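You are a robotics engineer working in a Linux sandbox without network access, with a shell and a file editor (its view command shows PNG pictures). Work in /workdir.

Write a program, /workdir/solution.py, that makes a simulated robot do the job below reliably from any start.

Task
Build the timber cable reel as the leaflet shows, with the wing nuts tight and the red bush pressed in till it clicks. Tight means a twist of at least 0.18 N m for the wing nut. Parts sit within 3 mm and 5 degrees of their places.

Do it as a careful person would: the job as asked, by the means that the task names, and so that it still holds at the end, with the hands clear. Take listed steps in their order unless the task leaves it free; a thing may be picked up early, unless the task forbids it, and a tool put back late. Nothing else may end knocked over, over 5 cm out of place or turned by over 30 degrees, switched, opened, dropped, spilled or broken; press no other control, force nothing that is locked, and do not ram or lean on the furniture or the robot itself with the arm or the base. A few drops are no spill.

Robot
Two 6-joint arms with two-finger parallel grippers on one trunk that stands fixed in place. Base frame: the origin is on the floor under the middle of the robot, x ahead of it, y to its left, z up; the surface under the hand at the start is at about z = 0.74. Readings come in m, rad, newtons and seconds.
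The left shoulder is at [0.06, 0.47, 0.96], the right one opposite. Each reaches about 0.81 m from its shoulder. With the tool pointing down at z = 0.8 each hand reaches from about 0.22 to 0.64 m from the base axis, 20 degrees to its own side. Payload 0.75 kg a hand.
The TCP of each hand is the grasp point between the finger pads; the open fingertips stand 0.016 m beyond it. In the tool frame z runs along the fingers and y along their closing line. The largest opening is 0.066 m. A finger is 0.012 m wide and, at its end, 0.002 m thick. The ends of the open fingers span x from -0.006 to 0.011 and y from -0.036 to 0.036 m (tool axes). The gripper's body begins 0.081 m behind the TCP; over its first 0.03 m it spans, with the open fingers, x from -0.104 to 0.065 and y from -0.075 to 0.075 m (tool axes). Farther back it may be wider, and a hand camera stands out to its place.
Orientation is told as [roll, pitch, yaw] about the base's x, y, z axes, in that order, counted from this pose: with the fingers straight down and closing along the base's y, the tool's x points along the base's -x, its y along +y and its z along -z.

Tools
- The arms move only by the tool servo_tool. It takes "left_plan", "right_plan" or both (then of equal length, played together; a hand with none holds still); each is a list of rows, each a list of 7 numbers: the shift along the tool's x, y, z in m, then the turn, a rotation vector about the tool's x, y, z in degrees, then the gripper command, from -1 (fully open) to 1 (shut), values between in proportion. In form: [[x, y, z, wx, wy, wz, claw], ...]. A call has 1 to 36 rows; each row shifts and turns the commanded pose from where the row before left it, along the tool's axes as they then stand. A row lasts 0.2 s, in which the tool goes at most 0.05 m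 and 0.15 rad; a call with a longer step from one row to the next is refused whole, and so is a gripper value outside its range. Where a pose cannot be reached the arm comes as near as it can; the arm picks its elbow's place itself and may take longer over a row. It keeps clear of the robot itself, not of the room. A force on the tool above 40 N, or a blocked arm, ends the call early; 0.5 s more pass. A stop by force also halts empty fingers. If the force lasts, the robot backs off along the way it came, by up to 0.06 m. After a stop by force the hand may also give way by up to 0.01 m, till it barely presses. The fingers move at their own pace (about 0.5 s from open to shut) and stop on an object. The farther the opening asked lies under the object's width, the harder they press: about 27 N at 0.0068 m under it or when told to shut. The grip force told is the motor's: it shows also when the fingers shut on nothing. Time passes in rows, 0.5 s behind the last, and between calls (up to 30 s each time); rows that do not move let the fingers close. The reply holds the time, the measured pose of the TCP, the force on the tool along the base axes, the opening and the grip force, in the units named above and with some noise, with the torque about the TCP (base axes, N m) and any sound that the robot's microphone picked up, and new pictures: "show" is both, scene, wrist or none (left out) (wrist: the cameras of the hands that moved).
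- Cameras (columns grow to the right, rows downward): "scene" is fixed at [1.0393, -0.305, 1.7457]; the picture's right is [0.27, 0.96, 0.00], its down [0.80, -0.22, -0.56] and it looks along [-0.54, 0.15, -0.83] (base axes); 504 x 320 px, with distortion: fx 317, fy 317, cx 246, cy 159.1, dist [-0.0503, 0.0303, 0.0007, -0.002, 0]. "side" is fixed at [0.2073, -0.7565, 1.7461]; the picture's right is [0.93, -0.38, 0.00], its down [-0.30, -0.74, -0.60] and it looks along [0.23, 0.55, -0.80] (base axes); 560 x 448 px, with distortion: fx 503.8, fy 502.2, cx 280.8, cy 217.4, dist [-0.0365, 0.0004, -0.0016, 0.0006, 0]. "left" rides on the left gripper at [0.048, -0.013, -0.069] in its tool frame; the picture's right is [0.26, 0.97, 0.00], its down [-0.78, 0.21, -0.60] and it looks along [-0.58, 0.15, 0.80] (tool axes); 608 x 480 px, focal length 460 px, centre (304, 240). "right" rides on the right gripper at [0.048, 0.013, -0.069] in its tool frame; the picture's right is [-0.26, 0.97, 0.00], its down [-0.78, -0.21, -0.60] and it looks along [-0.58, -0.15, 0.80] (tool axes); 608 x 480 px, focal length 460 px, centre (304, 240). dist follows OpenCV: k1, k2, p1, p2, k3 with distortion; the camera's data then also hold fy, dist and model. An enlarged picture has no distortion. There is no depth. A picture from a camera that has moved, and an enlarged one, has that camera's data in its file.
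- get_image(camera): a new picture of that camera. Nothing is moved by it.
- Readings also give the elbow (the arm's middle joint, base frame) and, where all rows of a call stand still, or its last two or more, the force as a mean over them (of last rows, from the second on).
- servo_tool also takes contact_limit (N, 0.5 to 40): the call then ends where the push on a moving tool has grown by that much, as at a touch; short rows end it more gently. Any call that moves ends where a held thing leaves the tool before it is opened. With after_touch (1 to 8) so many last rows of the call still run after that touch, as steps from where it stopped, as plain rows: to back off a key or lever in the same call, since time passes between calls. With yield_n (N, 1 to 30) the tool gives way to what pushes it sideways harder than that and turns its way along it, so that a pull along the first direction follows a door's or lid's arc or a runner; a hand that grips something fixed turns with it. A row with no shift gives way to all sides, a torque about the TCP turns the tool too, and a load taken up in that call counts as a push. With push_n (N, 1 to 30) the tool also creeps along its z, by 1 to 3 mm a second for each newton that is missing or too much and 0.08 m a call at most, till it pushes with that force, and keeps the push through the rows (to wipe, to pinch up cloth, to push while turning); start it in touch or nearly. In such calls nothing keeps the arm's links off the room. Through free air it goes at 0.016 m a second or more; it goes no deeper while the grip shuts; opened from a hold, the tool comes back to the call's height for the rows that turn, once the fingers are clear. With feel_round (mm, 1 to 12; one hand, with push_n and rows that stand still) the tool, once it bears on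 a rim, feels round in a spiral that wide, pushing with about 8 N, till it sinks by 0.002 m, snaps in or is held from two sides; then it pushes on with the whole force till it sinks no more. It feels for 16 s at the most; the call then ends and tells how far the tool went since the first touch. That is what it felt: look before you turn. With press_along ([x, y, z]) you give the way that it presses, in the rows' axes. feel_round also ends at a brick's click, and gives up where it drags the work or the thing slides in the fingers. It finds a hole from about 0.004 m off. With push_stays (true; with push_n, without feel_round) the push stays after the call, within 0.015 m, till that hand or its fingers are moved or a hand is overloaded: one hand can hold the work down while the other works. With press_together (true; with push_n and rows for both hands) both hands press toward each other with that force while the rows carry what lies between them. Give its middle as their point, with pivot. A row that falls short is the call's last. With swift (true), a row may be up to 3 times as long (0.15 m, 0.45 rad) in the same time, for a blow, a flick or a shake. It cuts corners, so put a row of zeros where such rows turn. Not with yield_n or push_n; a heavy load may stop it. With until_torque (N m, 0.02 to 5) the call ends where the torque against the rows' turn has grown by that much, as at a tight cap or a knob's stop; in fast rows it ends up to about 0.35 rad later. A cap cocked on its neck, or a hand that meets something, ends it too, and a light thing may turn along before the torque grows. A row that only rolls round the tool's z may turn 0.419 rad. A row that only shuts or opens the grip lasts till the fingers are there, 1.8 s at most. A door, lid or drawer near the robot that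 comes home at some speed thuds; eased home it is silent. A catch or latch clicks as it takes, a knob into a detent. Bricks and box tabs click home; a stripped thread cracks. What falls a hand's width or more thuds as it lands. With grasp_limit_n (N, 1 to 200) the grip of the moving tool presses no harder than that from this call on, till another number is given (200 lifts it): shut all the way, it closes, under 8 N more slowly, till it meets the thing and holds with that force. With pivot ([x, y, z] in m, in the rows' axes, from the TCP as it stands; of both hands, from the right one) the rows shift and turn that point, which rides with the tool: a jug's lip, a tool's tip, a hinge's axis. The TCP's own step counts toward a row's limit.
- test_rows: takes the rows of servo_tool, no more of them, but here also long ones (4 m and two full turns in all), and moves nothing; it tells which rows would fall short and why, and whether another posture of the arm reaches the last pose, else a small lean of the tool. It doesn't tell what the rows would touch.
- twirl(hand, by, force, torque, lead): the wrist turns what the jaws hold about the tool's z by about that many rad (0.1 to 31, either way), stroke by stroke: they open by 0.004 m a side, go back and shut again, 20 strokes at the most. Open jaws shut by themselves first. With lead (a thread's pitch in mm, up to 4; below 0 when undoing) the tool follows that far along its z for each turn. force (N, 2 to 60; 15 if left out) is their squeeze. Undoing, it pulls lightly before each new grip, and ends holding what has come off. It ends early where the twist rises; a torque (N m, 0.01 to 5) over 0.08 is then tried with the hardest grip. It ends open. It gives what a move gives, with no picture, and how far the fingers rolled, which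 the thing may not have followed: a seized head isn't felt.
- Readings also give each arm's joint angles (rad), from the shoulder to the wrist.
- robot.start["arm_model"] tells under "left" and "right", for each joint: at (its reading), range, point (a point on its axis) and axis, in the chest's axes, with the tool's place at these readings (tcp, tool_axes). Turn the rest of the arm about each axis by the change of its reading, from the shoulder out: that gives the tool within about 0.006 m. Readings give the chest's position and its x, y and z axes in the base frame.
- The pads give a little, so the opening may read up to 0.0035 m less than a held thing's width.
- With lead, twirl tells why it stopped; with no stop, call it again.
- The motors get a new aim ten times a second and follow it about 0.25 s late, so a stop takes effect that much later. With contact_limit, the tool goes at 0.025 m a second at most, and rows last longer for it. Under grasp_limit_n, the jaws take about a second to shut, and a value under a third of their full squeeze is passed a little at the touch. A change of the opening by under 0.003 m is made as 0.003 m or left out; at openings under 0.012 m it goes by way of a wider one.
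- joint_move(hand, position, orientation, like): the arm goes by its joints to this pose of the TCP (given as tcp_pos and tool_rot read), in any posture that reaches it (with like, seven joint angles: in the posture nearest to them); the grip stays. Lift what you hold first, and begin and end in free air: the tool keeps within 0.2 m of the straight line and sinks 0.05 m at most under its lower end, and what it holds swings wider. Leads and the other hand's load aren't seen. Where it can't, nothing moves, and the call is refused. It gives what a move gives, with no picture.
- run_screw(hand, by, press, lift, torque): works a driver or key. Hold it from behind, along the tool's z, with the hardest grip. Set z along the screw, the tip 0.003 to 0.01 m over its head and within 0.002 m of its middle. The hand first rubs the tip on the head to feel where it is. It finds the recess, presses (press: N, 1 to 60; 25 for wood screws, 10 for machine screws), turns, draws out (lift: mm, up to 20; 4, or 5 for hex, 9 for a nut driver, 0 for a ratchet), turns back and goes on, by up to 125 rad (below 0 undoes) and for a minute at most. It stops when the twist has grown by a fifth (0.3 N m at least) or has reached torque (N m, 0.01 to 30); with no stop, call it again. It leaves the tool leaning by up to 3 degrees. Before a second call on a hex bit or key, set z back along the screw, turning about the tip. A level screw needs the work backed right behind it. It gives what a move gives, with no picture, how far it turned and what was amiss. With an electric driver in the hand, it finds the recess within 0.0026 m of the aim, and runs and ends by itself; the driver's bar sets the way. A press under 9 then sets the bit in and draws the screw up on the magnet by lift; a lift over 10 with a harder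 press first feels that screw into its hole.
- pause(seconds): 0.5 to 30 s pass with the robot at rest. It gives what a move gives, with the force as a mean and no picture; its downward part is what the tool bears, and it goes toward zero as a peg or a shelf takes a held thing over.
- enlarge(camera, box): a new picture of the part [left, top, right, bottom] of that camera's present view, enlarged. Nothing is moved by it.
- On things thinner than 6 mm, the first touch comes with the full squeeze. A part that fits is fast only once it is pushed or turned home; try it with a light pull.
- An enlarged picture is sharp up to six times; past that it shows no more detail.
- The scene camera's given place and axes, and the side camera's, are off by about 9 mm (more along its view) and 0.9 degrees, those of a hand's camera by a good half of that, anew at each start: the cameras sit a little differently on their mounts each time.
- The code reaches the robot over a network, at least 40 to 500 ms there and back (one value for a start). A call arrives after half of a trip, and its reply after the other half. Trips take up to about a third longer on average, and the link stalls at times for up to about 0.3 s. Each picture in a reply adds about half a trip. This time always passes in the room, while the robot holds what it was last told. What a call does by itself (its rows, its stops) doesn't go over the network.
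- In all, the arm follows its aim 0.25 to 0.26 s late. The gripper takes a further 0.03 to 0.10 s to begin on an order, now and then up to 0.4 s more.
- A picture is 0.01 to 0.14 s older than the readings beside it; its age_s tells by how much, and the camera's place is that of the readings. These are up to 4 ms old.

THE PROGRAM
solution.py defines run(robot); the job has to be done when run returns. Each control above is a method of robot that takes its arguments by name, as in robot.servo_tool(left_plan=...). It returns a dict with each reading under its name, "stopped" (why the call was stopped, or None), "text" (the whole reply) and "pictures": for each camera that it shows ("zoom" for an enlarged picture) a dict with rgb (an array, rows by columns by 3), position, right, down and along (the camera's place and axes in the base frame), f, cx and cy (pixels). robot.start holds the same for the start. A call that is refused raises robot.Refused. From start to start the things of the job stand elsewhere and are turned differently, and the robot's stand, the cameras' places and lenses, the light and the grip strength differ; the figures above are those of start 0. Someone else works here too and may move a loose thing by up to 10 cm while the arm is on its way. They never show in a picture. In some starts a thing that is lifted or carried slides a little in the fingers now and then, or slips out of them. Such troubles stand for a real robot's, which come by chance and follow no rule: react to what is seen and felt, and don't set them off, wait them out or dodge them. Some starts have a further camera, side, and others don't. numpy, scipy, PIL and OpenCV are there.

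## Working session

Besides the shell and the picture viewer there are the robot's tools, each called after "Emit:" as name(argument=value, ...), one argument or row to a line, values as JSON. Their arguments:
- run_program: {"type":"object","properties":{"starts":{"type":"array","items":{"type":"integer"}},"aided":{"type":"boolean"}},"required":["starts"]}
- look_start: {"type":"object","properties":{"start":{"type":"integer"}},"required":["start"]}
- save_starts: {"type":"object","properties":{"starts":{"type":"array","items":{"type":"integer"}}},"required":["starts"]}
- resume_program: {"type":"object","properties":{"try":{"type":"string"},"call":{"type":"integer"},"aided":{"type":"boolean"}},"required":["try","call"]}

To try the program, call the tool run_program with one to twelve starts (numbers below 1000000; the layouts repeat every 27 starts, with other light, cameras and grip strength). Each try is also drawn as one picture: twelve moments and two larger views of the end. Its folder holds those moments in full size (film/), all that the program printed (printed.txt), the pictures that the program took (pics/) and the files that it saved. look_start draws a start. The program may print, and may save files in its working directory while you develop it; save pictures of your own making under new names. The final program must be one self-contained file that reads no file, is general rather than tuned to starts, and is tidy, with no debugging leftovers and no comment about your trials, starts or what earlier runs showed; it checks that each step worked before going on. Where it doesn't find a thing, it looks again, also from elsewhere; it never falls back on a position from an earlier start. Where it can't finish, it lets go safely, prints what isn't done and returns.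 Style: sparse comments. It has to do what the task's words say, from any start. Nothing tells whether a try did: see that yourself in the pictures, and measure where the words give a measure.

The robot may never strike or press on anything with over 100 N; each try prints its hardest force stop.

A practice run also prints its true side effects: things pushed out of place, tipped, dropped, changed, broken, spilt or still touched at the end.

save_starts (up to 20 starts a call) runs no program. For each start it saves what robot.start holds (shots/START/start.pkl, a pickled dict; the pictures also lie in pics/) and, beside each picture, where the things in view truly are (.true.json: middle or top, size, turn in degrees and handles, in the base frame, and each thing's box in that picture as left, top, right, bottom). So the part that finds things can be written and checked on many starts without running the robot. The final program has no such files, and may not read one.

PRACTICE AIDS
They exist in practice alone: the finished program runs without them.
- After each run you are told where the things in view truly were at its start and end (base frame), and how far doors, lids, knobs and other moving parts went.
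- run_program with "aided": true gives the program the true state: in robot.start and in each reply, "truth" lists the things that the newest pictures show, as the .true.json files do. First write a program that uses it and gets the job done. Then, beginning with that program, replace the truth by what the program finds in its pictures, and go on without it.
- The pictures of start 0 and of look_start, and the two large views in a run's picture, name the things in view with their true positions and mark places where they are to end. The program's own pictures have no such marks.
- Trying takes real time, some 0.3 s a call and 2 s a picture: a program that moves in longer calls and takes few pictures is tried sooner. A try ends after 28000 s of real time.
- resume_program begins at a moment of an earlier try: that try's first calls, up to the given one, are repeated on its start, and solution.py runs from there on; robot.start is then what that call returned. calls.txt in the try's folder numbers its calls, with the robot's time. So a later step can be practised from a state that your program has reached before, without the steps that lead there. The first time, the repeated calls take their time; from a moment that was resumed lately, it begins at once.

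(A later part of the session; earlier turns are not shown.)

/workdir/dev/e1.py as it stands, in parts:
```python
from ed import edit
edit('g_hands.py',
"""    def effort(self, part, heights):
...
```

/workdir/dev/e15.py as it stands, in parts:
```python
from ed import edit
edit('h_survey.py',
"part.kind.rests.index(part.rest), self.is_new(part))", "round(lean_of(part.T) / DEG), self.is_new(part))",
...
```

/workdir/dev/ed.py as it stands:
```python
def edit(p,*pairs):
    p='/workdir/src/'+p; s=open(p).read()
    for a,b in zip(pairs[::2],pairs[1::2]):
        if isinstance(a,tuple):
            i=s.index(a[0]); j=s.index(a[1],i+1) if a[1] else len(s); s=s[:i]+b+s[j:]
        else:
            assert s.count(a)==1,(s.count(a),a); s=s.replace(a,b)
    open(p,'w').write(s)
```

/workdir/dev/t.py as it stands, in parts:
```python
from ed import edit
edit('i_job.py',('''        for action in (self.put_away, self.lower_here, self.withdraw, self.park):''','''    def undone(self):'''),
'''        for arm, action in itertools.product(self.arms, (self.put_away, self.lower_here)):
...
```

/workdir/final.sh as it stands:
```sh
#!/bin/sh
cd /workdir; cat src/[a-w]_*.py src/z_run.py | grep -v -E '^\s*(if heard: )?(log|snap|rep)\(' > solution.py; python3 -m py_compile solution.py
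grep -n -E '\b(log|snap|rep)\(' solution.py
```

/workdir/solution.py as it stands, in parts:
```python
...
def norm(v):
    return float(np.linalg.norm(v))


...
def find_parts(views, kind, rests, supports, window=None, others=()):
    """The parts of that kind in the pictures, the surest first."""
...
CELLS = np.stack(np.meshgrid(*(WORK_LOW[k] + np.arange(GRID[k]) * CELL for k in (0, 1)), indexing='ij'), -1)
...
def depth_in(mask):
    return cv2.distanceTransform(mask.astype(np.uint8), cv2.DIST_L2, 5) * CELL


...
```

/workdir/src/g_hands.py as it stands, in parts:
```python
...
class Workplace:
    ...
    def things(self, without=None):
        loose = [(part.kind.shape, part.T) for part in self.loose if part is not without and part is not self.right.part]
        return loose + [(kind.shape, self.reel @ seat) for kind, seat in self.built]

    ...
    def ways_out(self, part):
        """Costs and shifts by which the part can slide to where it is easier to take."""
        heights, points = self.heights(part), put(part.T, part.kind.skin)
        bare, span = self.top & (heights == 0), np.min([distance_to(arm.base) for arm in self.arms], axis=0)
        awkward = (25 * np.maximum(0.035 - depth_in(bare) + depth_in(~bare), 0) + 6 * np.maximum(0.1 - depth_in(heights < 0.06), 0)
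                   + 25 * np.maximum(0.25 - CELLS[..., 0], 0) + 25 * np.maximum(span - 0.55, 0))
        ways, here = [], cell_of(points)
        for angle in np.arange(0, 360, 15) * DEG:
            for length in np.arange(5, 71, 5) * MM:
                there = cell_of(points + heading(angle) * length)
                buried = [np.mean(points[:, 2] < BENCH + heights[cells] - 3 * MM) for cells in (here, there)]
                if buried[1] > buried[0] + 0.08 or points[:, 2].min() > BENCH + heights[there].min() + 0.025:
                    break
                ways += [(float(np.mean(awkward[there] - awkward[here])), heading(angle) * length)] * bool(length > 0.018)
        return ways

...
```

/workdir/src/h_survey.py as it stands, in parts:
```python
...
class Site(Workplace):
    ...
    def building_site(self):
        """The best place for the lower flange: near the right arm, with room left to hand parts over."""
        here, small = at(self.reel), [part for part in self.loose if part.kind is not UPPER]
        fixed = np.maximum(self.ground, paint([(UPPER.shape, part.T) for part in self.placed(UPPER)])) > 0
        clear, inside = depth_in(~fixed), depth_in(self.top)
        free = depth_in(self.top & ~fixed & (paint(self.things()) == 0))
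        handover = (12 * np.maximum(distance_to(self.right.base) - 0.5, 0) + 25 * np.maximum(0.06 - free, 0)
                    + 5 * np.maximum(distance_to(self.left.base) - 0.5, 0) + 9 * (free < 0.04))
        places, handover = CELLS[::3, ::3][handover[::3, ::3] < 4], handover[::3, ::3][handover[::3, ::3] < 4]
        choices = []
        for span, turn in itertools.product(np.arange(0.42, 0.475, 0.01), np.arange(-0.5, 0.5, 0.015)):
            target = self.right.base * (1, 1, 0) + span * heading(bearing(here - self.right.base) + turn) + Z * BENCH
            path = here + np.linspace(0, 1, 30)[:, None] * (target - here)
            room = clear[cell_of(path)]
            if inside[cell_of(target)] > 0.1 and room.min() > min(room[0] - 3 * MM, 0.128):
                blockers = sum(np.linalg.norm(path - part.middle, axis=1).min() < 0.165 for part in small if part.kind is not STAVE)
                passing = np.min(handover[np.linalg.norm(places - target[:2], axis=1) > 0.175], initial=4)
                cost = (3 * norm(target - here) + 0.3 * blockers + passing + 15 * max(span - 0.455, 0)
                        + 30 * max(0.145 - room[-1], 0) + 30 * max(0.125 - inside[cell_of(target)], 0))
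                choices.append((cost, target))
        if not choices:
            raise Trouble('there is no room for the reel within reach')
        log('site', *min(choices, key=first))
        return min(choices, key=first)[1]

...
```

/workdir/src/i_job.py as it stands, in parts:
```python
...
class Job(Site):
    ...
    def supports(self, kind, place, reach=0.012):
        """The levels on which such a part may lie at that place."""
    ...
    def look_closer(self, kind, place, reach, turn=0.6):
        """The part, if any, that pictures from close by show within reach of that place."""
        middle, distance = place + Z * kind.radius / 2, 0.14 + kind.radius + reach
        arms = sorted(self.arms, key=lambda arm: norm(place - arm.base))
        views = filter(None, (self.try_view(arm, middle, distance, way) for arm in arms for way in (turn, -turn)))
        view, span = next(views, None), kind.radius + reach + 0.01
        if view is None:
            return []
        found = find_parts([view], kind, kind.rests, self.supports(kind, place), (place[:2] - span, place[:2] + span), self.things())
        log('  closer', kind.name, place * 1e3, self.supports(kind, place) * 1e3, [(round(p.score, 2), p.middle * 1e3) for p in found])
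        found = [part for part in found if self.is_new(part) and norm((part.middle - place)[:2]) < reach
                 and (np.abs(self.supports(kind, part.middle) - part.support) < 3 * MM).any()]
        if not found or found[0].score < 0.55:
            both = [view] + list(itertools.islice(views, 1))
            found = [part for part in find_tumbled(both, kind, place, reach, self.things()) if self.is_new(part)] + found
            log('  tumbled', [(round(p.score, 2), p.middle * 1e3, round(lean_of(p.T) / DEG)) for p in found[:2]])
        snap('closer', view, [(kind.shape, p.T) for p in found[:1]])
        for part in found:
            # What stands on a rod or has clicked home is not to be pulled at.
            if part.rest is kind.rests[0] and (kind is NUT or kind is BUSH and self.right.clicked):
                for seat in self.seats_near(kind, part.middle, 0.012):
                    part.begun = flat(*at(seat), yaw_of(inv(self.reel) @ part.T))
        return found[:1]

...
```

```bash
cd /workdir/dev; python3 - <<'E'
from ed import edit
edit('g_hands.py',
"""        awkward = (25 * np.maximum(0.035 - depth_in(bare) + depth_in(~bare), 0) + 6 * np.maximum(0.1 - depth_in(heights < 0.06), 0)
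                   + 25 * np.maximum(0.25 - CELLS[..., 0], 0) + 25 * np.maximum(span - 0.55, 0))
""",
"""        awkward = (25 * np.maximum(0.035 - depth_in(bare) + depth_in(~bare), 0) + 25 * np.maximum(span - 0.55, 0)
                   + 6 * np.maximum(0.1 - depth_in(heights < 0.06), 0) + 25 * np.maximum(0.25 - CELLS[..., 0], 0))
""")
edit('h_survey.py',
"""                blockers = sum(np.linalg.norm(path - part.middle, axis=1).min() < 0.165 for part in small if part.kind is not STAVE)
""",
"""                blockers = sum(np.linalg.norm(path - part.middle, axis=1).min() < 0.165
                               for part in small if part.kind is not STAVE)
""")
edit('i_job.py',
"""        found = find_parts([view], kind, kind.rests, self.supports(kind, place), (place[:2] - span, place[:2] + span), self.things())
""",
"""        area = place[:2] - span, place[:2] + span
        found = find_parts([view], kind, kind.rests, self.supports(kind, place), area, self.things())
""")
E
cd ..; ./final.sh; awk 'length>130' solution.py | wc -l; diff solution.py keep/solution_039_clean.py; grep -n -E 'open\(|pickle|truth|__import__|imread|imwrite|traceback' solution.py; sed -n 620,1130p solution.py
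```

```text
1206:    bright = np.log((view.rgb.min(2) if kind.colour == 'steel' else view.rgb.max(2)).astype(np.float32) + 12)
1398:        r, g, b = np.moveaxis(np.log(blur(colours, 1.0) + 4), 2, 0)
0
1839,1840c1839,1840
<         awkward = (25 * np.maximum(0.035 - depth_in(bare) + depth_in(~bare), 0) + 25 * np.maximum(span - 0.55, 0)
<                    + 6 * np.maximum(0.1 - depth_in(heights < 0.06), 0) + 25 * np.maximum(0.25 - CELLS[..., 0], 0))
---
>         awkward = (25 * np.maximum(0.035 - depth_in(bare) + depth_in(~bare), 0) + 6 * np.maximum(0.1 - depth_in(heights < 0.06), 0)
>                    + 25 * np.maximum(0.25 - CELLS[..., 0], 0) + 25 * np.maximum(span - 0.55, 0))
2078,2079c2078
<                 blockers = sum(np.linalg.norm(path - part.middle, axis=1).min() < 0.165
<                                for part in small if part.kind is not STAVE)
---
>                 blockers = sum(np.linalg.norm(path - part.middle, axis=1).min() < 0.165 for part in small if part.kind is not STAVE)
2536,2537c2535
<         area = place[:2] - span, place[:2] + span
<         found = find_parts([view], kind, kind.rests, self.supports(kind, place), area, self.things())
---
>         found = find_parts([view], kind, kind.rests, self.supports(kind, place), (place[:2] - span, place[:2] + span), self.things())

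    def ray(self, uv):
        d = (np.asarray(uv, float) - self.centre) / self.f
        return np.concatenate([d, np.ones(d.shape[:-1] + (1,))], -1) @ self.camera[:3, :3].T

    def on_level(self, uv, z):
        d = self.ray(uv)
        return self.eye + d * ((z - self.eye[2]) / np.minimum(d[..., 2:], -1e-3))

    def shows(self, points, others=()):
        points = np.asarray(points, float)
        seen = sample(self.open, np.clip(self.project(points), -5, 2000)) > 0.5
        for shape, T in others:
            seen &= ~shape.hides(put(inv(T), self.eye), put(inv(T), points.reshape(-1, 3)), 0.7 * MM).reshape(seen.shape)
        return seen

    def edges(self, shape, T, others=()):
        """The part's edge samples that this picture should show."""
        points, along = shape.edges(put(inv(T), self.eye))
        seen = self.shows(put(T, points), others)
        return points[seen], along[seen]

    def across(self, points, along):
        uv = self.project(points)
        t = unit(self.project(points + along * 1e-4) - uv)
        return uv, np.stack([t[..., 1], -t[..., 0]], -1)

    def search(self, uv, normals, reach):
        """Offset and strength of the best edge along each normal."""
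        step = 0.5 if reach < 8 else 1.0
        offsets = np.arange(-reach - 2 * step, reach + 2.01 * step, step)
        spots = uv[:, None] + offsets[:, None] * normals[:, None]
        side = 1.2 * np.stack([-normals[:, 1], normals[:, 0]], 1)[:, None]
        profile = sample(self.soft, np.stack([spots - side, spots, spots + side])).mean(0)
        g = np.linalg.norm(profile[:, 2:] - profile[:, :-2], axis=2) / (2 * step)
        offsets = offsets[2:-2]
        peaks = (g[:, 1:-1] >= g[:, 2:]) & (g[:, 1:-1] > g[:, :-2])
        score = peaks * np.minimum(g[:, 1:-1], 1.2) * np.exp(-0.5 * (offsets / (0.8 * reach)) ** 2)
        best, rows = score.argmax(1), np.arange(len(uv))
        a, b, c = g[rows, best], g[rows, best + 1], g[rows, best + 2]
        fine = np.clip(0.5 * (a - c) / np.minimum(a - 2 * b + c, -1e-6), -1, 1)
        return offsets[best] + fine * step, b * (score.max(1) > 0)

    def grain(self, sigma):
        """Edge directions with their angle doubled, strong and faint edges weighing nearly alike."""
        if sigma not in self.grains:
            soft = blur(self.soft, 0.7)
            gx, gy = (cv2.Sobel(soft, cv2.CV_32F, *d, scale=0.125) for d in ((1, 0), (0, 1)))
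            field = np.stack([(gx * gx - gy * gy).sum(2), 2 * (gx * gy).sum(2)], -1)
            field *= (self.open / (np.linalg.norm(field, axis=2) + 0.025))[..., None]
            self.grains[sigma] = blur(field, sigma) * max(1.0, sigma / 1.5) ** 0.5
        return self.grains[sigma]

    def scan(self, shape, T, shifts, sigma, others, most):
        """Summed agreement of the part's edges with the picture at each shift, and their number."""
        points, along = shape.edges(put(inv(T), self.eye))
        points, along = put(T, points), along @ T[:3, :3].T
        keep = np.ones(len(points), bool)
        for other, U in others:
            keep &= ~other.hides(put(inv(U), self.eye), put(inv(U), points), 0.0)
        stride = keep.sum() // most + 1
        points, along = points[keep][::stride], along[keep][::stride]
        if not len(points):
            return np.zeros(len(shifts)), np.zeros(len(shifts))
        n = self.across(points, along)[1]
        wanted = np.stack([n[:, 0] ** 2 - n[:, 1] ** 2, 2 * n[:, 0] * n[:, 1]], 1)
        uv = np.clip(self.project(points + shifts[:, None]), -5, 2000)
        seen = sample(self.open, uv)
        return ((sample(self.grain(sigma), uv) * wanted).sum(2) * seen).sum(1), seen.sum(1) + 0.15 * len(points)

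    def hue(self, name):
        """Where the picture has the colour of wood or of brightly lit wood, or is red or blue."""
        if not self.hues:
            r, g, b = np.moveaxis(blur(self.rgb, 1.0), 2, 0)
            total = r + g + b + 30
            self.hues = {'wood': ((r - b) / total > np.where(r > 215, 0.085, 0.12)) & (g > 0.56 * r) & (g > 1.15 * b),
                         'pale': (r > 160) & (r > 1.15 * b) & (g > 1.14 * b),
                         'red': ((r - g) / total > 0.24) & (g - b < 0.25 * (r - g)),
                         'blue': ((b - r) / total > 0.17) & ((b - g) / total > 0.11)}
        return self.hues[name] * self.open


class Fit:
    """A part's pose found from its edges: T, how many samples were in view and the share that agree."""

    def __init__(self, views, shape, T, spread, reaches=(6, 3, 2), others=(), axes=None, prior=None, pivot=(0, 0, 0),
                 blunt=1):
        prior = T if prior is None else prior
        about = np.block([[np.eye(3), -skew(prior[:3, :3] @ pivot)], [np.zeros((3, 3)), np.eye(3)]])
        weigh = np.diag(1 / np.array(spread)) @ np.kron(np.eye(2), np.eye(3) if axes is None else axes.T)
        middle, weighed = pose(pivot), weigh @ about
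        self.seen, self.share = 0, 0.0
        for reach in reaches:
            pairs = []
            for view in views:
                points, along = view.edges(shape, T, others)
                if len(points):
                    uv, normals = view.across(put(T, points), along @ T[:3, :3].T)
                    offset, strength = view.search(uv, normals, reach)
                    trust = strength ** 4 / (strength ** 4 + 0.2 ** 4)
                    pairs.append((view, points, uv + offset[:, None] * normals, normals, trust))
            if not pairs:
                break
            trust = np.concatenate([pair[4] for pair in pairs])
            for scale in (reach / 2, reach / 4, max(reach / 6, 0.45)):
                J, miss = (np.concatenate(part) for part in zip(*[self.linearise(T, *pair[:4]) for pair in pairs]))
                weights = trust / (1 + (miss / scale) ** 2) ** 2 / max(scale, 0.7 * blunt) ** 2
                pull = J.T @ (weights * miss) + weighed.T @ weigh @ gap(prior @ middle, T @ middle)
                T = nudge(T, np.linalg.solve(J.T @ (J * weights[:, None]) + weighed.T @ weighed, pull))
            self.seen = len(miss)
            self.share = float(np.mean(trust * (np.abs(miss) < 1.0)))
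        self.T = T

    @staticmethod
    def linearise(T, view, points, found, normals):
        points = put(T, points)
        p = (points - view.eye) @ view.camera[:3, :3]
        xy = p[:, :2] / p[:, 2:]
        g = np.c_[normals, -(normals * xy).sum(1)] * (view.f / p[:, 2:]) @ view.camera[:3, :3].T
        return np.c_[g, np.cross(points - at(T), g)], ((found - xy * view.f - view.centre) * normals).sum(1)


def ranged(T, prior, point, eye, spread, axes=np.eye(3)):
    """T slid along the line of sight toward the prior, since size tells the range only roughly."""
    sight, off = unit(put(T, point) - eye), put(T, point) - put(prior, point)
    a, b = sight @ axes / spread, off @ axes / spread
    return moved(T, sight * np.clip(-(a @ b) / (a @ a + (2.2 * MM) ** -2), -4 * MM, 4 * MM))


def square(reach, step):
    side = np.arange(-round(reach / step), round(reach / step) + 1) * step
    return np.stack(np.broadcast_arrays(side[:, None], side, 0.0), -1).reshape(-1, 3)


def best_pose(views, shape, poses, shifts, sigma, others=(), most=150):
    """The score and pose, of all poses under all shifts, whose edges agree best with the pictures."""
    best = -1.0, poses[0]
    for T in poses:
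        total, count = np.sum([view.scan(shape, T, shifts, sigma, others, most) for view in views], axis=0)
        score = total / np.maximum(count, 1)
        if score.max() > best[0]:
            best = float(score.max()), moved(T, shifts[score.argmax()])
    return best


# ---------------------------------------------------------------- the hand

HALF_TIP = 4.8 * MM
KNUCKLE = np.array([(-32, 0, -45), (-32, 11, -45), (21, 3, -45), (21, 28, -45)]) * MM
FINGER = np.vstack([box((-0.85, 8.7), (0, 1.65), (15.7,)), KNUCKLE])
FINGER_SHADE = np.vstack([FINGER, KNUCKLE - Z * 17 * MM])


def fingers(points, width):
    return [(points + Y * width / 2) * (1, side, 1) for side in (-1, 1)]


def skin(corners, step):
    """Points on the faces of a convex body."""
    found = []
    for a, b, c in corners[ConvexHull(corners).simplices]:
        n = int(max(norm(b - a), norm(c - a), norm(c - b)) / step * 1.5) + 1
        found += [a + (b - a) * i / n + (c - a) * j / n for i in range(n + 1) for j in range(n + 1 - i)]
    found = np.vstack([corners, found])
    return found[np.union1d(np.arange(len(corners)), np.unique(np.round(found / step), axis=0, return_index=True)[1])]


def finger_edges():
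    """The outline of the open fingers' ends, as their own camera sees it."""
    shape = Shape(2 * MM)
    ends = np.array([(9, 1.65, 15.7), (15.15, 14.4, -14.3), (-1, 0, 15.7), (-11.15, 2.67, -14.3), (9, 0, 15.7)]) * MM
    for points in fingers(ends, OPENING):
        shape.line(points[0], points[1]).line(points[2], points[3]).line(points[2], points[4], 1 * MM)
    return shape, np.vstack(fingers(ends[[2, 4]], OPENING))


FINGER_EDGES, FINGER_TIPS = finger_edges()
FINGER_SKIN = skin(FINGER, 4 * MM)
PALM_SKIN = np.vstack([skin(piece, 12 * MM) for piece in (
    box((-27, 17), (-75, 75), (-75, -105)), box((38, 64), (-36, 36), (-68, -100)),
    box((-112, -30), (-30, 30), (-96, -145)), cylinder(42 * MM, -0.24, -0.1))])
KNUCKLE_SKIN = skin(box((-28, 21), (0, 24), (-45, -75)), 10 * MM)


class Grasp:
    """The tool's pose on a part, with the pads on contact and the fingertips bite beyond it.

    In a sure hold the opening reads no more than give under the width. A slantwise hold may turn the part."""

    def __init__(self, contact, closing, pointing, width, bite, room=6 * MM, cost=0.0, aside=0.0, give=4.7 * MM):
        R = np.stack([np.cross(closing, pointing), closing, pointing], 1)
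        self.T = pose(contact - R @ (PAD + aside, 0, TIP - bite), R)
        self.contact, self.width, self.cost, self.give = np.asarray(contact, float), width, cost, give
        self.opening = min(width + 2 * room, OPENING)
        self.tilt = float(np.arccos(np.clip(-pointing[2], -1, 1)))
        self.slantwise = 0.1 < abs(closing[2]) < 0.9


def low_grasp(contact, closing, down, tilt, width, depth, **more):
    """A leaning grasp whose lowest fingertip corner is that deep under the contact."""
    s, c, off = abs(np.sin(tilt)), np.cos(tilt), HALF_TIP * max(1 - abs(tilt) / 0.7, 0)
    return Grasp(contact, closing, rot(closing * tilt) @ down, width, depth * c - off * s,
                 aside=np.sign(tilt) * (off * c + depth * s - HALF_TIP), **more)


def fan(closings, tilts):
    """Closing and pointing directions, leaning from straight down about the closing line."""
    return [(n, rot(n * tilt * DEG) @ -Z, tilt * DEG) for n in closings for tilt in tilts]


AROUND = [heading(a) for a in np.arange(0, 360, 30) * DEG]


# ---------------------------------------------------------------- the parts (origins at their feet)

PLY, FLOOR, ROD_TOP = 16 * MM, 7 * MM, 126 * MM
DECK = 114 * MM
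RIM_RADIUS = 120.25 * MM
THREAD, PITCH, SPIGOT = 6.7 * MM, 1.25 * MM, 7.5 * MM
RODS = polygon(56 * MM, 0, 4, np.pi / 4)


class Rest:
    """A way to lie on a flat top, with the outline seen from above at that level."""

    def __init__(self, T, level, outlines, span=0, step=15, play=None, rocks=((0, 0, 0),), leans=()):
        self.T, self.level, self.yaws = T, level, np.arange(0, span or 1, step) * DEG
        self.releases = [(0, T), *leans]
        self.play, self.rocks = np.array(play or ((-12, -6, 0, 6, 12) if span else (0,))) * DEG, np.array(rocks) * DEG
        self.extent = float(np.linalg.norm(outlines[0][:, :2], axis=1).max())
        self.outline = Shape(max(1.2 * MM, self.extent / 30))
        for corners in outlines:
            self.outline.loop(corners * (1, 1, 0))


class Kind:
    """A sort of part. Tumbles are the lean and the spin, in degrees, within which all its looks occur."""

    def __init__(self, name, count, shape, colour, weight, rests, grasps, tumbles, close_up=None):
        self.name, self.count, self.shape, self.colour, self.weight = name, count, shape, colour, weight
        self.rests, self.grasps, self.tumbles, self.close_up = rests, grasps, np.array(tumbles) * DEG, close_up or shape
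        self.is_round = not tumbles[1]
        corners = np.vstack(shape.hulls)
        self.middle = (corners.min(0) + corners.max(0)) / 2
        self.radius = float(np.linalg.norm(corners - self.middle, axis=1).max())
        self.skin = np.vstack([skin(hull, max(8 * MM, self.radius / 6)) for hull in shape.hulls])

    def lowest(self, T):
        return float(put(T, self.skin)[:, 2].min())

    def attitudes(self):
        step = min(12 * MM / self.radius, 0.33) / (1 + self.is_round)
        return [rot(heading(way) * lean) @ rot(Z * spin) for lean in np.arange(0, self.tumbles[0] + step / 2, step)
                for way in np.linspace(0, 2 * np.pi, int(2 * np.pi * np.sin(lean) / step) + 2)[1:]
                for spin in np.arange(0, self.tumbles[1] or step, step)]


def annulus(outer, inner):
    return [polygon(outer, 0, 24), polygon(inner, 0, 16)[::-1]]


def oblong(length, width):
    return [np.array([(1, 1, 0), (-1, 1, 0), (-1, -1, 0), (1, -1, 0)]) * (length, width, 0) / 2]


def octagon(apothem, z):
    return polygon(apothem / np.cos(np.pi / 8), z, 8)


def rod_end(shape, rod, low, top):
    return shape.ring(2.8 * MM, top, rod, 1.2 * MM).drum(3.9 * MM, low, top - 3 * MM, rod).bulk(
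        cylinder(4 * MM, low, top) + rod)


def lower_flange():
    shape = Shape(7 * MM).ring(RIM_RADIUS, PLY, step=4 * MM).ring(83.3 * MM, PLY).loop(octagon(61.9 * MM, PLY))
    shape.ring(81.4 * MM, 13.8 * MM, facing=(-1, 0.7)).ring(81.4 * MM, FLOOR, facing=(-1, -0.15))
    shape.loop(octagon(63.8 * MM, 13.8 * MM), facing=(1, 0.7)).loop(octagon(63.8 * MM, FLOOR), facing=(1, -0.15))
    shape.ring(14.5 * MM, PLY, step=4 * MM).ring(10.4 * MM, FLOOR, step=4 * MM, facing=(-1, 0))
    for rod in RODS:
        rod_end(shape, rod, 99 * MM, ROD_TOP).drum(3.9 * MM, PLY, 99 * MM, rod, sides=False)
    return shape.bulk(cylinder(RIM_RADIUS, 0, PLY))


def upper_flange():
    shape = Shape(3 * MM).ring(RIM_RADIUS, PLY, step=5 * MM).ring(RIM_RADIUS, 0.3 * MM, step=8 * MM, facing=(1, -0.1))
    shape.ring(20 * MM, 31.6 * MM).ring(13.25 * MM, 31.6 * MM).ring(20 * MM, PLY, facing=(1, -0.1))
    arrow = np.array([(-24, 99.8), (8, 99.8), (8, 105), (26, 97), (8, 89), (8, 94.2), (-24, 94.2)])
    for k, rod in enumerate(RODS):
        shape.ring(4.6 * MM, PLY, rod, 1.5 * MM)
        shape.loop(put(flat(0, 0, PLY, k * np.pi / 2), np.c_[arrow, np.zeros(7)] * MM), 6 * MM)
    shape.drum(20 * MM, PLY, 31.6 * MM).drum(RIM_RADIUS, 0, PLY, sides=False)
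    grasps = [Grasp(Z * 25 * MM, n, a, 40 * MM, 6.5 * MM - 5 * MM * abs(tilt), 9 * MM)
              for n, a, tilt in fan(AROUND, (0, -15, 15, 30))]
    rest = Rest(np.eye(4), PLY, [polygon(RIM_RADIUS, 0, 48)], play=range(-45, 45, 3))
    return Kind('upper flange', 1, shape, 'wood', 3.5, [rest], grasps, (20, 90))


def tube():
    length = 114 * MM
    shape = Shape(5 * MM).drum(12.9 * MM, 0, length).ring(12.9 * MM, 0.7 * MM, step=3 * MM, facing=(1, -0.1))
    for z, up in ((length, 1), (0, -1)):
        shape.ring(12.2 * MM, z, step=2 * MM, facing=(0, up)).ring(10.4 * MM, z, step=2 * MM, facing=(0, up))
    rests = [Rest(np.eye(4), length, [polygon(10 * MM, 0, 24)[::-1]]),
             Rest(pose((-length / 2, 0, 13 * MM), rot(Y * np.pi / 2)), 13 * MM, oblong(length, 24 * MM), 180, 5)]
    grasps = [Grasp(Z * (length - 12 * MM), n, a, 26 * MM, 8 * MM, 8 * MM)
              for n, a, _ in fan(AROUND, (0, -15, 15, -30, 30, -45, 45, -60, 60, -75, 75))]
    return Kind('tube', 1, shape, 'steel', 1.0, rests, grasps, (90, 0))


def stave_profile(inset, z):
    a = np.linspace(-1, 1, 9) * np.arcsin((30.4 * MM - 1.2 * inset) / (81.5 * MM - inset))
    back = [heading(b) * (81.5 * MM - inset) - X * 73.05 * MM for b in a]
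    face = [np.array([inset - 8.45 * MM, side * (26.05 * MM - 0.67 * inset), 0]) for side in (1, -1)]
    return np.array(back + face) + Z * z


def stave():
    """Its x points out of the reel, through the rounded back."""
    top, shoulder, foot = stave_profile(0.65 * MM, 0.1), stave_profile(0, 98.4 * MM), stave_profile(0, 1.2 * MM)
    shape = Shape(4 * MM).loop(top, 2.5 * MM, (-1, -0.45)).loop(shoulder, 2.5 * MM, (1, 0.45))
    close_up = Shape(2 * MM).loop(top, 1.5 * MM).loop(shoulder, 1.2 * MM, (1, 0.45))
    for version in (shape, close_up):
        version.loop(foot, facing=(1, 0)).solid(np.vstack([top, shoulder, stave_profile(0, 0)]))
        for k in (0, 8, 9, 10):
            version.line(foot[k], shoulder[k])
    rests = [Rest(np.eye(4), 99 * MM, [shoulder], 360, 10)]
    for side, level, width in ((-1, 10.5 * MM, 60 * MM), (1, 16 * MM, 52 * MM)):
        T = pose((-side * 0.05, 0, 8.1 * MM), rot(Y * side * np.pi / 2))
        rests.append(Rest(T, level, oblong(0.1, width), 180, 5))
    # Leaning forward, the hand's camera sees the stave's foot.
    grasps = [Grasp(Z * 89 * MM, n, a, 16.2 * MM, 7 * MM, cost=1.2 * (tilt <= 0))
              for n, a, tilt in fan((X, -X), range(-75, 76, 15))]
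    grasps += [Grasp((2 * MM, 0, 80 * MM), n, a, 59.7 * MM, 3 * MM, cost=1.5)
               for n, a, tilt in fan((Y, -Y), range(-90, 91, 15)) if abs(tilt) > 0.7]
    return Kind('stave', 8, shape, 'wood', 0.4, rests, grasps, (90, 360), close_up)


def washer():
    shape = Shape(1.5 * MM).ring(11.7 * MM, 4 * MM).ring(5.15 * MM, 4 * MM).drum(12 * MM, 0, 4 * MM, sides=False)
    shape.ring(12 * MM, 0.3 * MM, step=3 * MM, facing=(1, -0.1))
    grasps = [low_grasp(Z * 2 * MM, n, -Z, tilt, 24 * MM, 2 * MM, give=3.1 * MM)
              for n, _, tilt in fan(AROUND, (0, -15, 15, -30, 30, 40))]
    # One that stands on its edge is taken from above and let go leaning, so that it falls flat.
    grasps += [Grasp(Z * 2 * MM, n, -Y, 24 * MM, 3 * MM, give=3.1 * MM) for n in (X, -X)]
    rest = Rest(np.eye(4), 4 * MM, annulus(11.7 * MM, 5.15 * MM), leans=[(3, pose(Z * 10.4 * MM, rot(X * 60 * DEG)))])
    return Kind('washer', 4, shape, 'steel', 0.1, [rest], grasps, (90, 0))


def wing_nut():
    """Its x runs along the wings."""
    wing = np.array([(7.7, 2.7), (14, 7), (17, 14), (16, 20), (12.4, 21), (5.8, 10)]) * MM
    shape = Shape(1.6 * MM).ring(7.9 * MM, 0.5 * MM).ring(7.9 * MM, 9.5 * MM).drum(7.9 * MM, 0, 10 * MM)
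    shape.ring(5.1 * MM, 10 * MM, facing=(0, 1)).ring(5.1 * MM, 0, facing=(0, -1))
    for side in (-1, 1):
        faces = [np.c_[side * wing[:, 0], np.full(6, y), wing[:, 1]] for y in (-1.75 * MM, 1.75 * MM)]
        shape.solid(np.vstack(faces))
        for face in faces:
            for a, b in zip(face, face[1:]):
                shape.line(a, b)
    half = np.c_[np.vstack([(7.9 * MM, 0), wing]) - (0, 10.5 * MM), np.zeros(7)]
    lying = pose((0, -10.5 * MM, 8 * MM), rot(-X * np.pi / 2))
    # Let go on the edge of its barrel, it falls upright.
    leans = [(0.3, pose(Z * 3.2 * MM, rot(X * side * 24 * DEG))) for side in (-1, 1)]
    rests = [Rest(np.eye(4), 10 * MM, annulus(7.7 * MM, 5.1 * MM), 180, play=range(-90, 90, 6), leans=leans),
             Rest(lying, 10 * MM, [np.vstack([half, half[::-1] * (-1, 1, 1)])], 360, 15,
                  rocks=[Z * roll for roll in range(-20, 21, 10)] + [X * -30])]
    grasps = [Grasp(Z * 14.5 * MM, n, a, 34 * MM, bite * MM, 5 * MM, cost + 0.7 * (0.7 < abs(tilt) < 1.2), give=2 * MM)
              for bite, cost in ((4.5, 0), (1.5, 1)) for n, a, tilt in fan((X, -X), range(-135, 136, 15))]
    # A lying nut that is hard to get at is taken by the barrel's ends, or slantwise.
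    holds = [((0, -4.5, 5), Z, 10, 3.5, 1.5)]
    for hand in (-1, 1):
        for contact, slant, width in (((4 * hand, 0, 10), 1.11, 31), ((hand, 0, 13.5), 2.1, 32.7)):
            holds += [(contact, unit(Z + slant * hand * X), width, depth, cost) for depth, cost in ((4, 1.8), (2, 3.5))]
    grasps += [low_grasp(np.array(contact) * MM, side * n, Y, tilt * DEG, width * MM, depth * MM, room=5 * MM, cost=cost)
               for contact, n, width, depth, cost in holds for side in (-1, 1)
               for tilt in (-47, -43, -30, -15, 0, 15, 30, 43, 47) if depth > 2 or abs(tilt) > 40]
    grasps += [Grasp(Z * 6 * MM, n, -Z, 16 * MM, 4 * MM, aside=-2 * MM) for n in (Y, -Y)]
    return Kind('wing nut', 4, shape, 'steel', 0.1, rests, grasps, (130, 180))


def bush():
    top = 14.5 * MM
    shape = Shape(2.5 * MM).ring(19.2 * MM, top).ring(10 * MM, top, facing=(0, 1)).drum(19.2 * MM, 7.5 * MM, top)
    shape.ring(19.2 * MM, 7.5 * MM, facing=(1, -0.1)).drum(12.8 * MM, 0, 7.5 * MM, sides=False)
    grasps = [Grasp(Z * 11.5 * MM, n, a, 38.4 * MM, 3 * MM, 7 * MM) for n, a, _ in fan(AROUND, (0, -15, 15, -30, 30, 45))]
    return Kind('bush', 1, shape, 'red', 0.1, [Rest(np.eye(4), top, annulus(19.2 * MM, 10 * MM))], grasps, (100, 0))


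RIM = Shape(5 * MM).ring(RIM_RADIUS, PLY)
OUTLINE = Shape(5 * MM).ring(RIM_RADIUS, PLY, facing=(-1, 0)).ring(RIM_RADIUS, 0.5 * MM, facing=(1, 0))
LOWER = lower_flange()
KINDS = TUBE, STAVE, UPPER, WASHER, NUT, BUSH = tube(), stave(), upper_flange(), washer(), wing_nut(), bush()
SMALL = WASHER, NUT, BUSH
BY_BARREL = NUT.grasps[-2:]
ON_COLLAR = [Grasp(Z * 14.5 * MM, n, -Z, 27 * MM, 0, 0) for n in AROUND]
BY_WINGS = Grasp(Z * 14.5 * MM, X, -Z, 34 * MM, 6.5 * MM, 5 * MM, aside=-PAD)


# ---------------------------------------------------------------- calibration

ERROR_SPREAD = np.r_[np.full(6, 0.035), 3.5 * MM, 3.5 * MM, 9 * MM, np.full(3, 0.008), 0.002, 0.004, 0.006, 0.006]
LOOSE = [0.05, 0.05, 0.02, 0.06, 0.06, 0.1]


def in_wood(view):
    """The view with only the wood showing."""
    plain = copy.copy(view)
    plain.soft, plain.grains = np.repeat(3 * blur(view.hue('wood'), 1.5)[..., None], 3, 2), {}
    return plain


def rough_lower(view, T, reach):
    """The lower flange from a guess within reach, by a camera whose pose is not trusted."""
    plain = in_wood(view)
    T = best_pose([plain], OUTLINE, [T], square(reach, 5 * MM), 5)[1]
    T = Fit([plain], OUTLINE, T, [0.05, 0.05, 0.015, 0.04, 0.04, 0.01], (20, 10, 5)).T
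    T = Fit([view], RIM, T, LOOSE, (5, 3, 2)).T
    turns = [best_pose([view], LOWER, [T @ flat(0, 0, 0, a)], np.zeros((1, 3)), 3) for a in np.arange(-45, 45, 2) * DEG]
    U = max(turns, key=first)[1]
    starts = [(U @ flat(0, 0, 0, a), reaches) for a in (0, -0.04, 0.04) for reaches in ((3, 2, 2), (10, 6, 4, 2.5, 2))]
    return max((Fit([view], LOWER, U, LOOSE, reaches) for U, reaches in starts), key=lambda fit: fit.share)


class Calibration:
    """Works out the errors of both arms' readings from their sightings of the lower flange."""

    def __init__(self, arms, flange):
        self.arms, self.flange, self.sightings, self.tips = arms, flange, {}, {}

    def add(self, view, T):
        if not self.sightings:
            self.flange = flat(T[0, 3], T[1, 3], BENCH, yaw_of(T))
        self.sightings[view] = inv(view.camera) @ T

    def add_fingers(self, views):
        """Notes in which directions the camera has its own open fingertips."""
        view, arm = copy.copy(views[0]), views[0].arm
        view.soft, view.grains = np.median([view.soft for view in views[:9]], axis=0), {}
        view.camera, view.open, axes = arm.lens, view.inside(), arm.lens[:3, :3]
        ranges = [pose(axes[:, 2] * d * MM) for d in range(-30, 31, 3)]
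        T = best_pose([view], FINGER_EDGES, ranges, square(13 * MM, 0.7 * MM) @ axes.T, 3)[1]
        fit = Fit([view], FINGER_EDGES, T, ERROR_SPREAD[6:12], (8, 5, 3, 2), axes=axes, prior=np.eye(4), pivot=view.eye)
        if fit.share > 0.7:
            self.tips[arm] = unit(put(inv(arm.lens) @ fit.T, FINGER_TIPS))

    def misses(self, arms):
        out = []
        for view, seen in self.sightings.items():
            if view.arm in arms:
                T = view.arm.true(view.q, view.load) @ view.arm.mount() @ seen
                d = gap(T @ flat(0, 0, PLY), self.flange @ flat(0, 0, PLY))
                d[5] = wrap(d[5], np.pi / 4)
                out.append(d / np.array([0.4 * MM, 0.4 * MM, 0.5 * MM, 0.004, 0.004, 0.005]))
        return np.array(out)

    def solve(self):
        """Only both arms together tell how each is turned about its base."""
        arms = [arm for arm in self.arms if any(view.arm is arm for view in self.sightings)]

        def residuals(p):
            for k, arm in enumerate(arms):
                arm.error = p[3 + 16 * k:19 + 16 * k].copy()
            self.flange = flat(p[0], p[1], BENCH, p[2])
            tips = [(unit(put(inv(arm.mount()), FINGER_TIPS)) - self.tips[arm]).ravel() / 0.002 for arm in self.tips]
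            return np.concatenate(tips + [arm.error / ERROR_SPREAD for arm in arms] + [self.misses(arms).ravel()])

        start = np.concatenate([self.flange[:2, 3], [yaw_of(self.flange)]] + [arm.error for arm in arms])
        scale = np.concatenate([np.full(3, 0.01)] + [ERROR_SPREAD] * len(arms))
        if arms:
            residuals(least_squares(residuals, start, x_scale=scale, loss='soft_l1', f_scale=3, ftol=1e-4, max_nfev=20).x)

    def revise(self, views):
        """Fits the flange anew in each picture, beginning where all of them together put it."""
        for view in views:
            view.refresh()
        trials = [[Fit([view], LOWER, self.flange @ flat(0, 0, 0, turn), LOOSE, (5, 3, 2, 2)) for view in views]
                  for turn in (0, np.pi / 4)]
        turned = int(np.argmax([sum(fit.share for fit in fits) for fits in trials]))
        self.flange = self.flange @ flat(0, 0, 0, turned * np.pi / 4)
        for view, fit in zip(views, trials[turned]):
            self.sightings.pop(view, None)
            view.shed()
            if fit.share > 0.68 and fit.seen > 150:
                self.sightings[view] = inv(view.camera) @ fit.T

    def stations(self, arm, room, count, seed):
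        """Postures to see the flange from that together tell most about the arm's errors."""
        rng, found, target = np.random.default_rng(seed), [], at(self.flange) + Z * 0.03
        for _ in range(4000):
            R = rot(np.r_[rng.normal(size=2) * 0.45, 0]) @ downward(rng.uniform(-np.pi, np.pi))
            T = arm.viewpoint(target, R, rng.uniform(0.27, 0.42), 130)
            steep = unit(at(T @ arm.lens) - target)[2] > 0.68 and R[2, 2] < -0.6
            q = arm.solve(T, 0.08) if steep and T[2, 3] > 0.97 and 0.24 < T[0, 3] < 0.56 else None
            if len(found) == 70:
                break
            if q is not None and room.cost(T, OPENING) == 0:
                _, axes, points = arm.chain(q)
                found.append((q, np.vstack([np.cross(axes, target - points).T / MM, axes.T / 0.008])))
        known, chosen = np.diag(np.r_[np.full(6, 0.035), 0.03, 0.03, 1e-4, 1e-3, 1e-3, 0.1] ** -2.0), []
        for _ in range(min(count, len(found))):
            gains = [np.c_[J, np.diag([1 / MM] * 3 + [125] * 3)] for _, J in found]
            best = int(np.argmax([np.linalg.slogdet(known + J.T @ J)[1] for J in gains]))
            known += gains[best].T @ gains[best]
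            chosen.append(found.pop(best)[0])
        chosen.sort(key=lambda q: q[5], reverse=bool(arm.q[5] > 0))
        return chosen


# ---------------------------------------------------------------- finding parts
```

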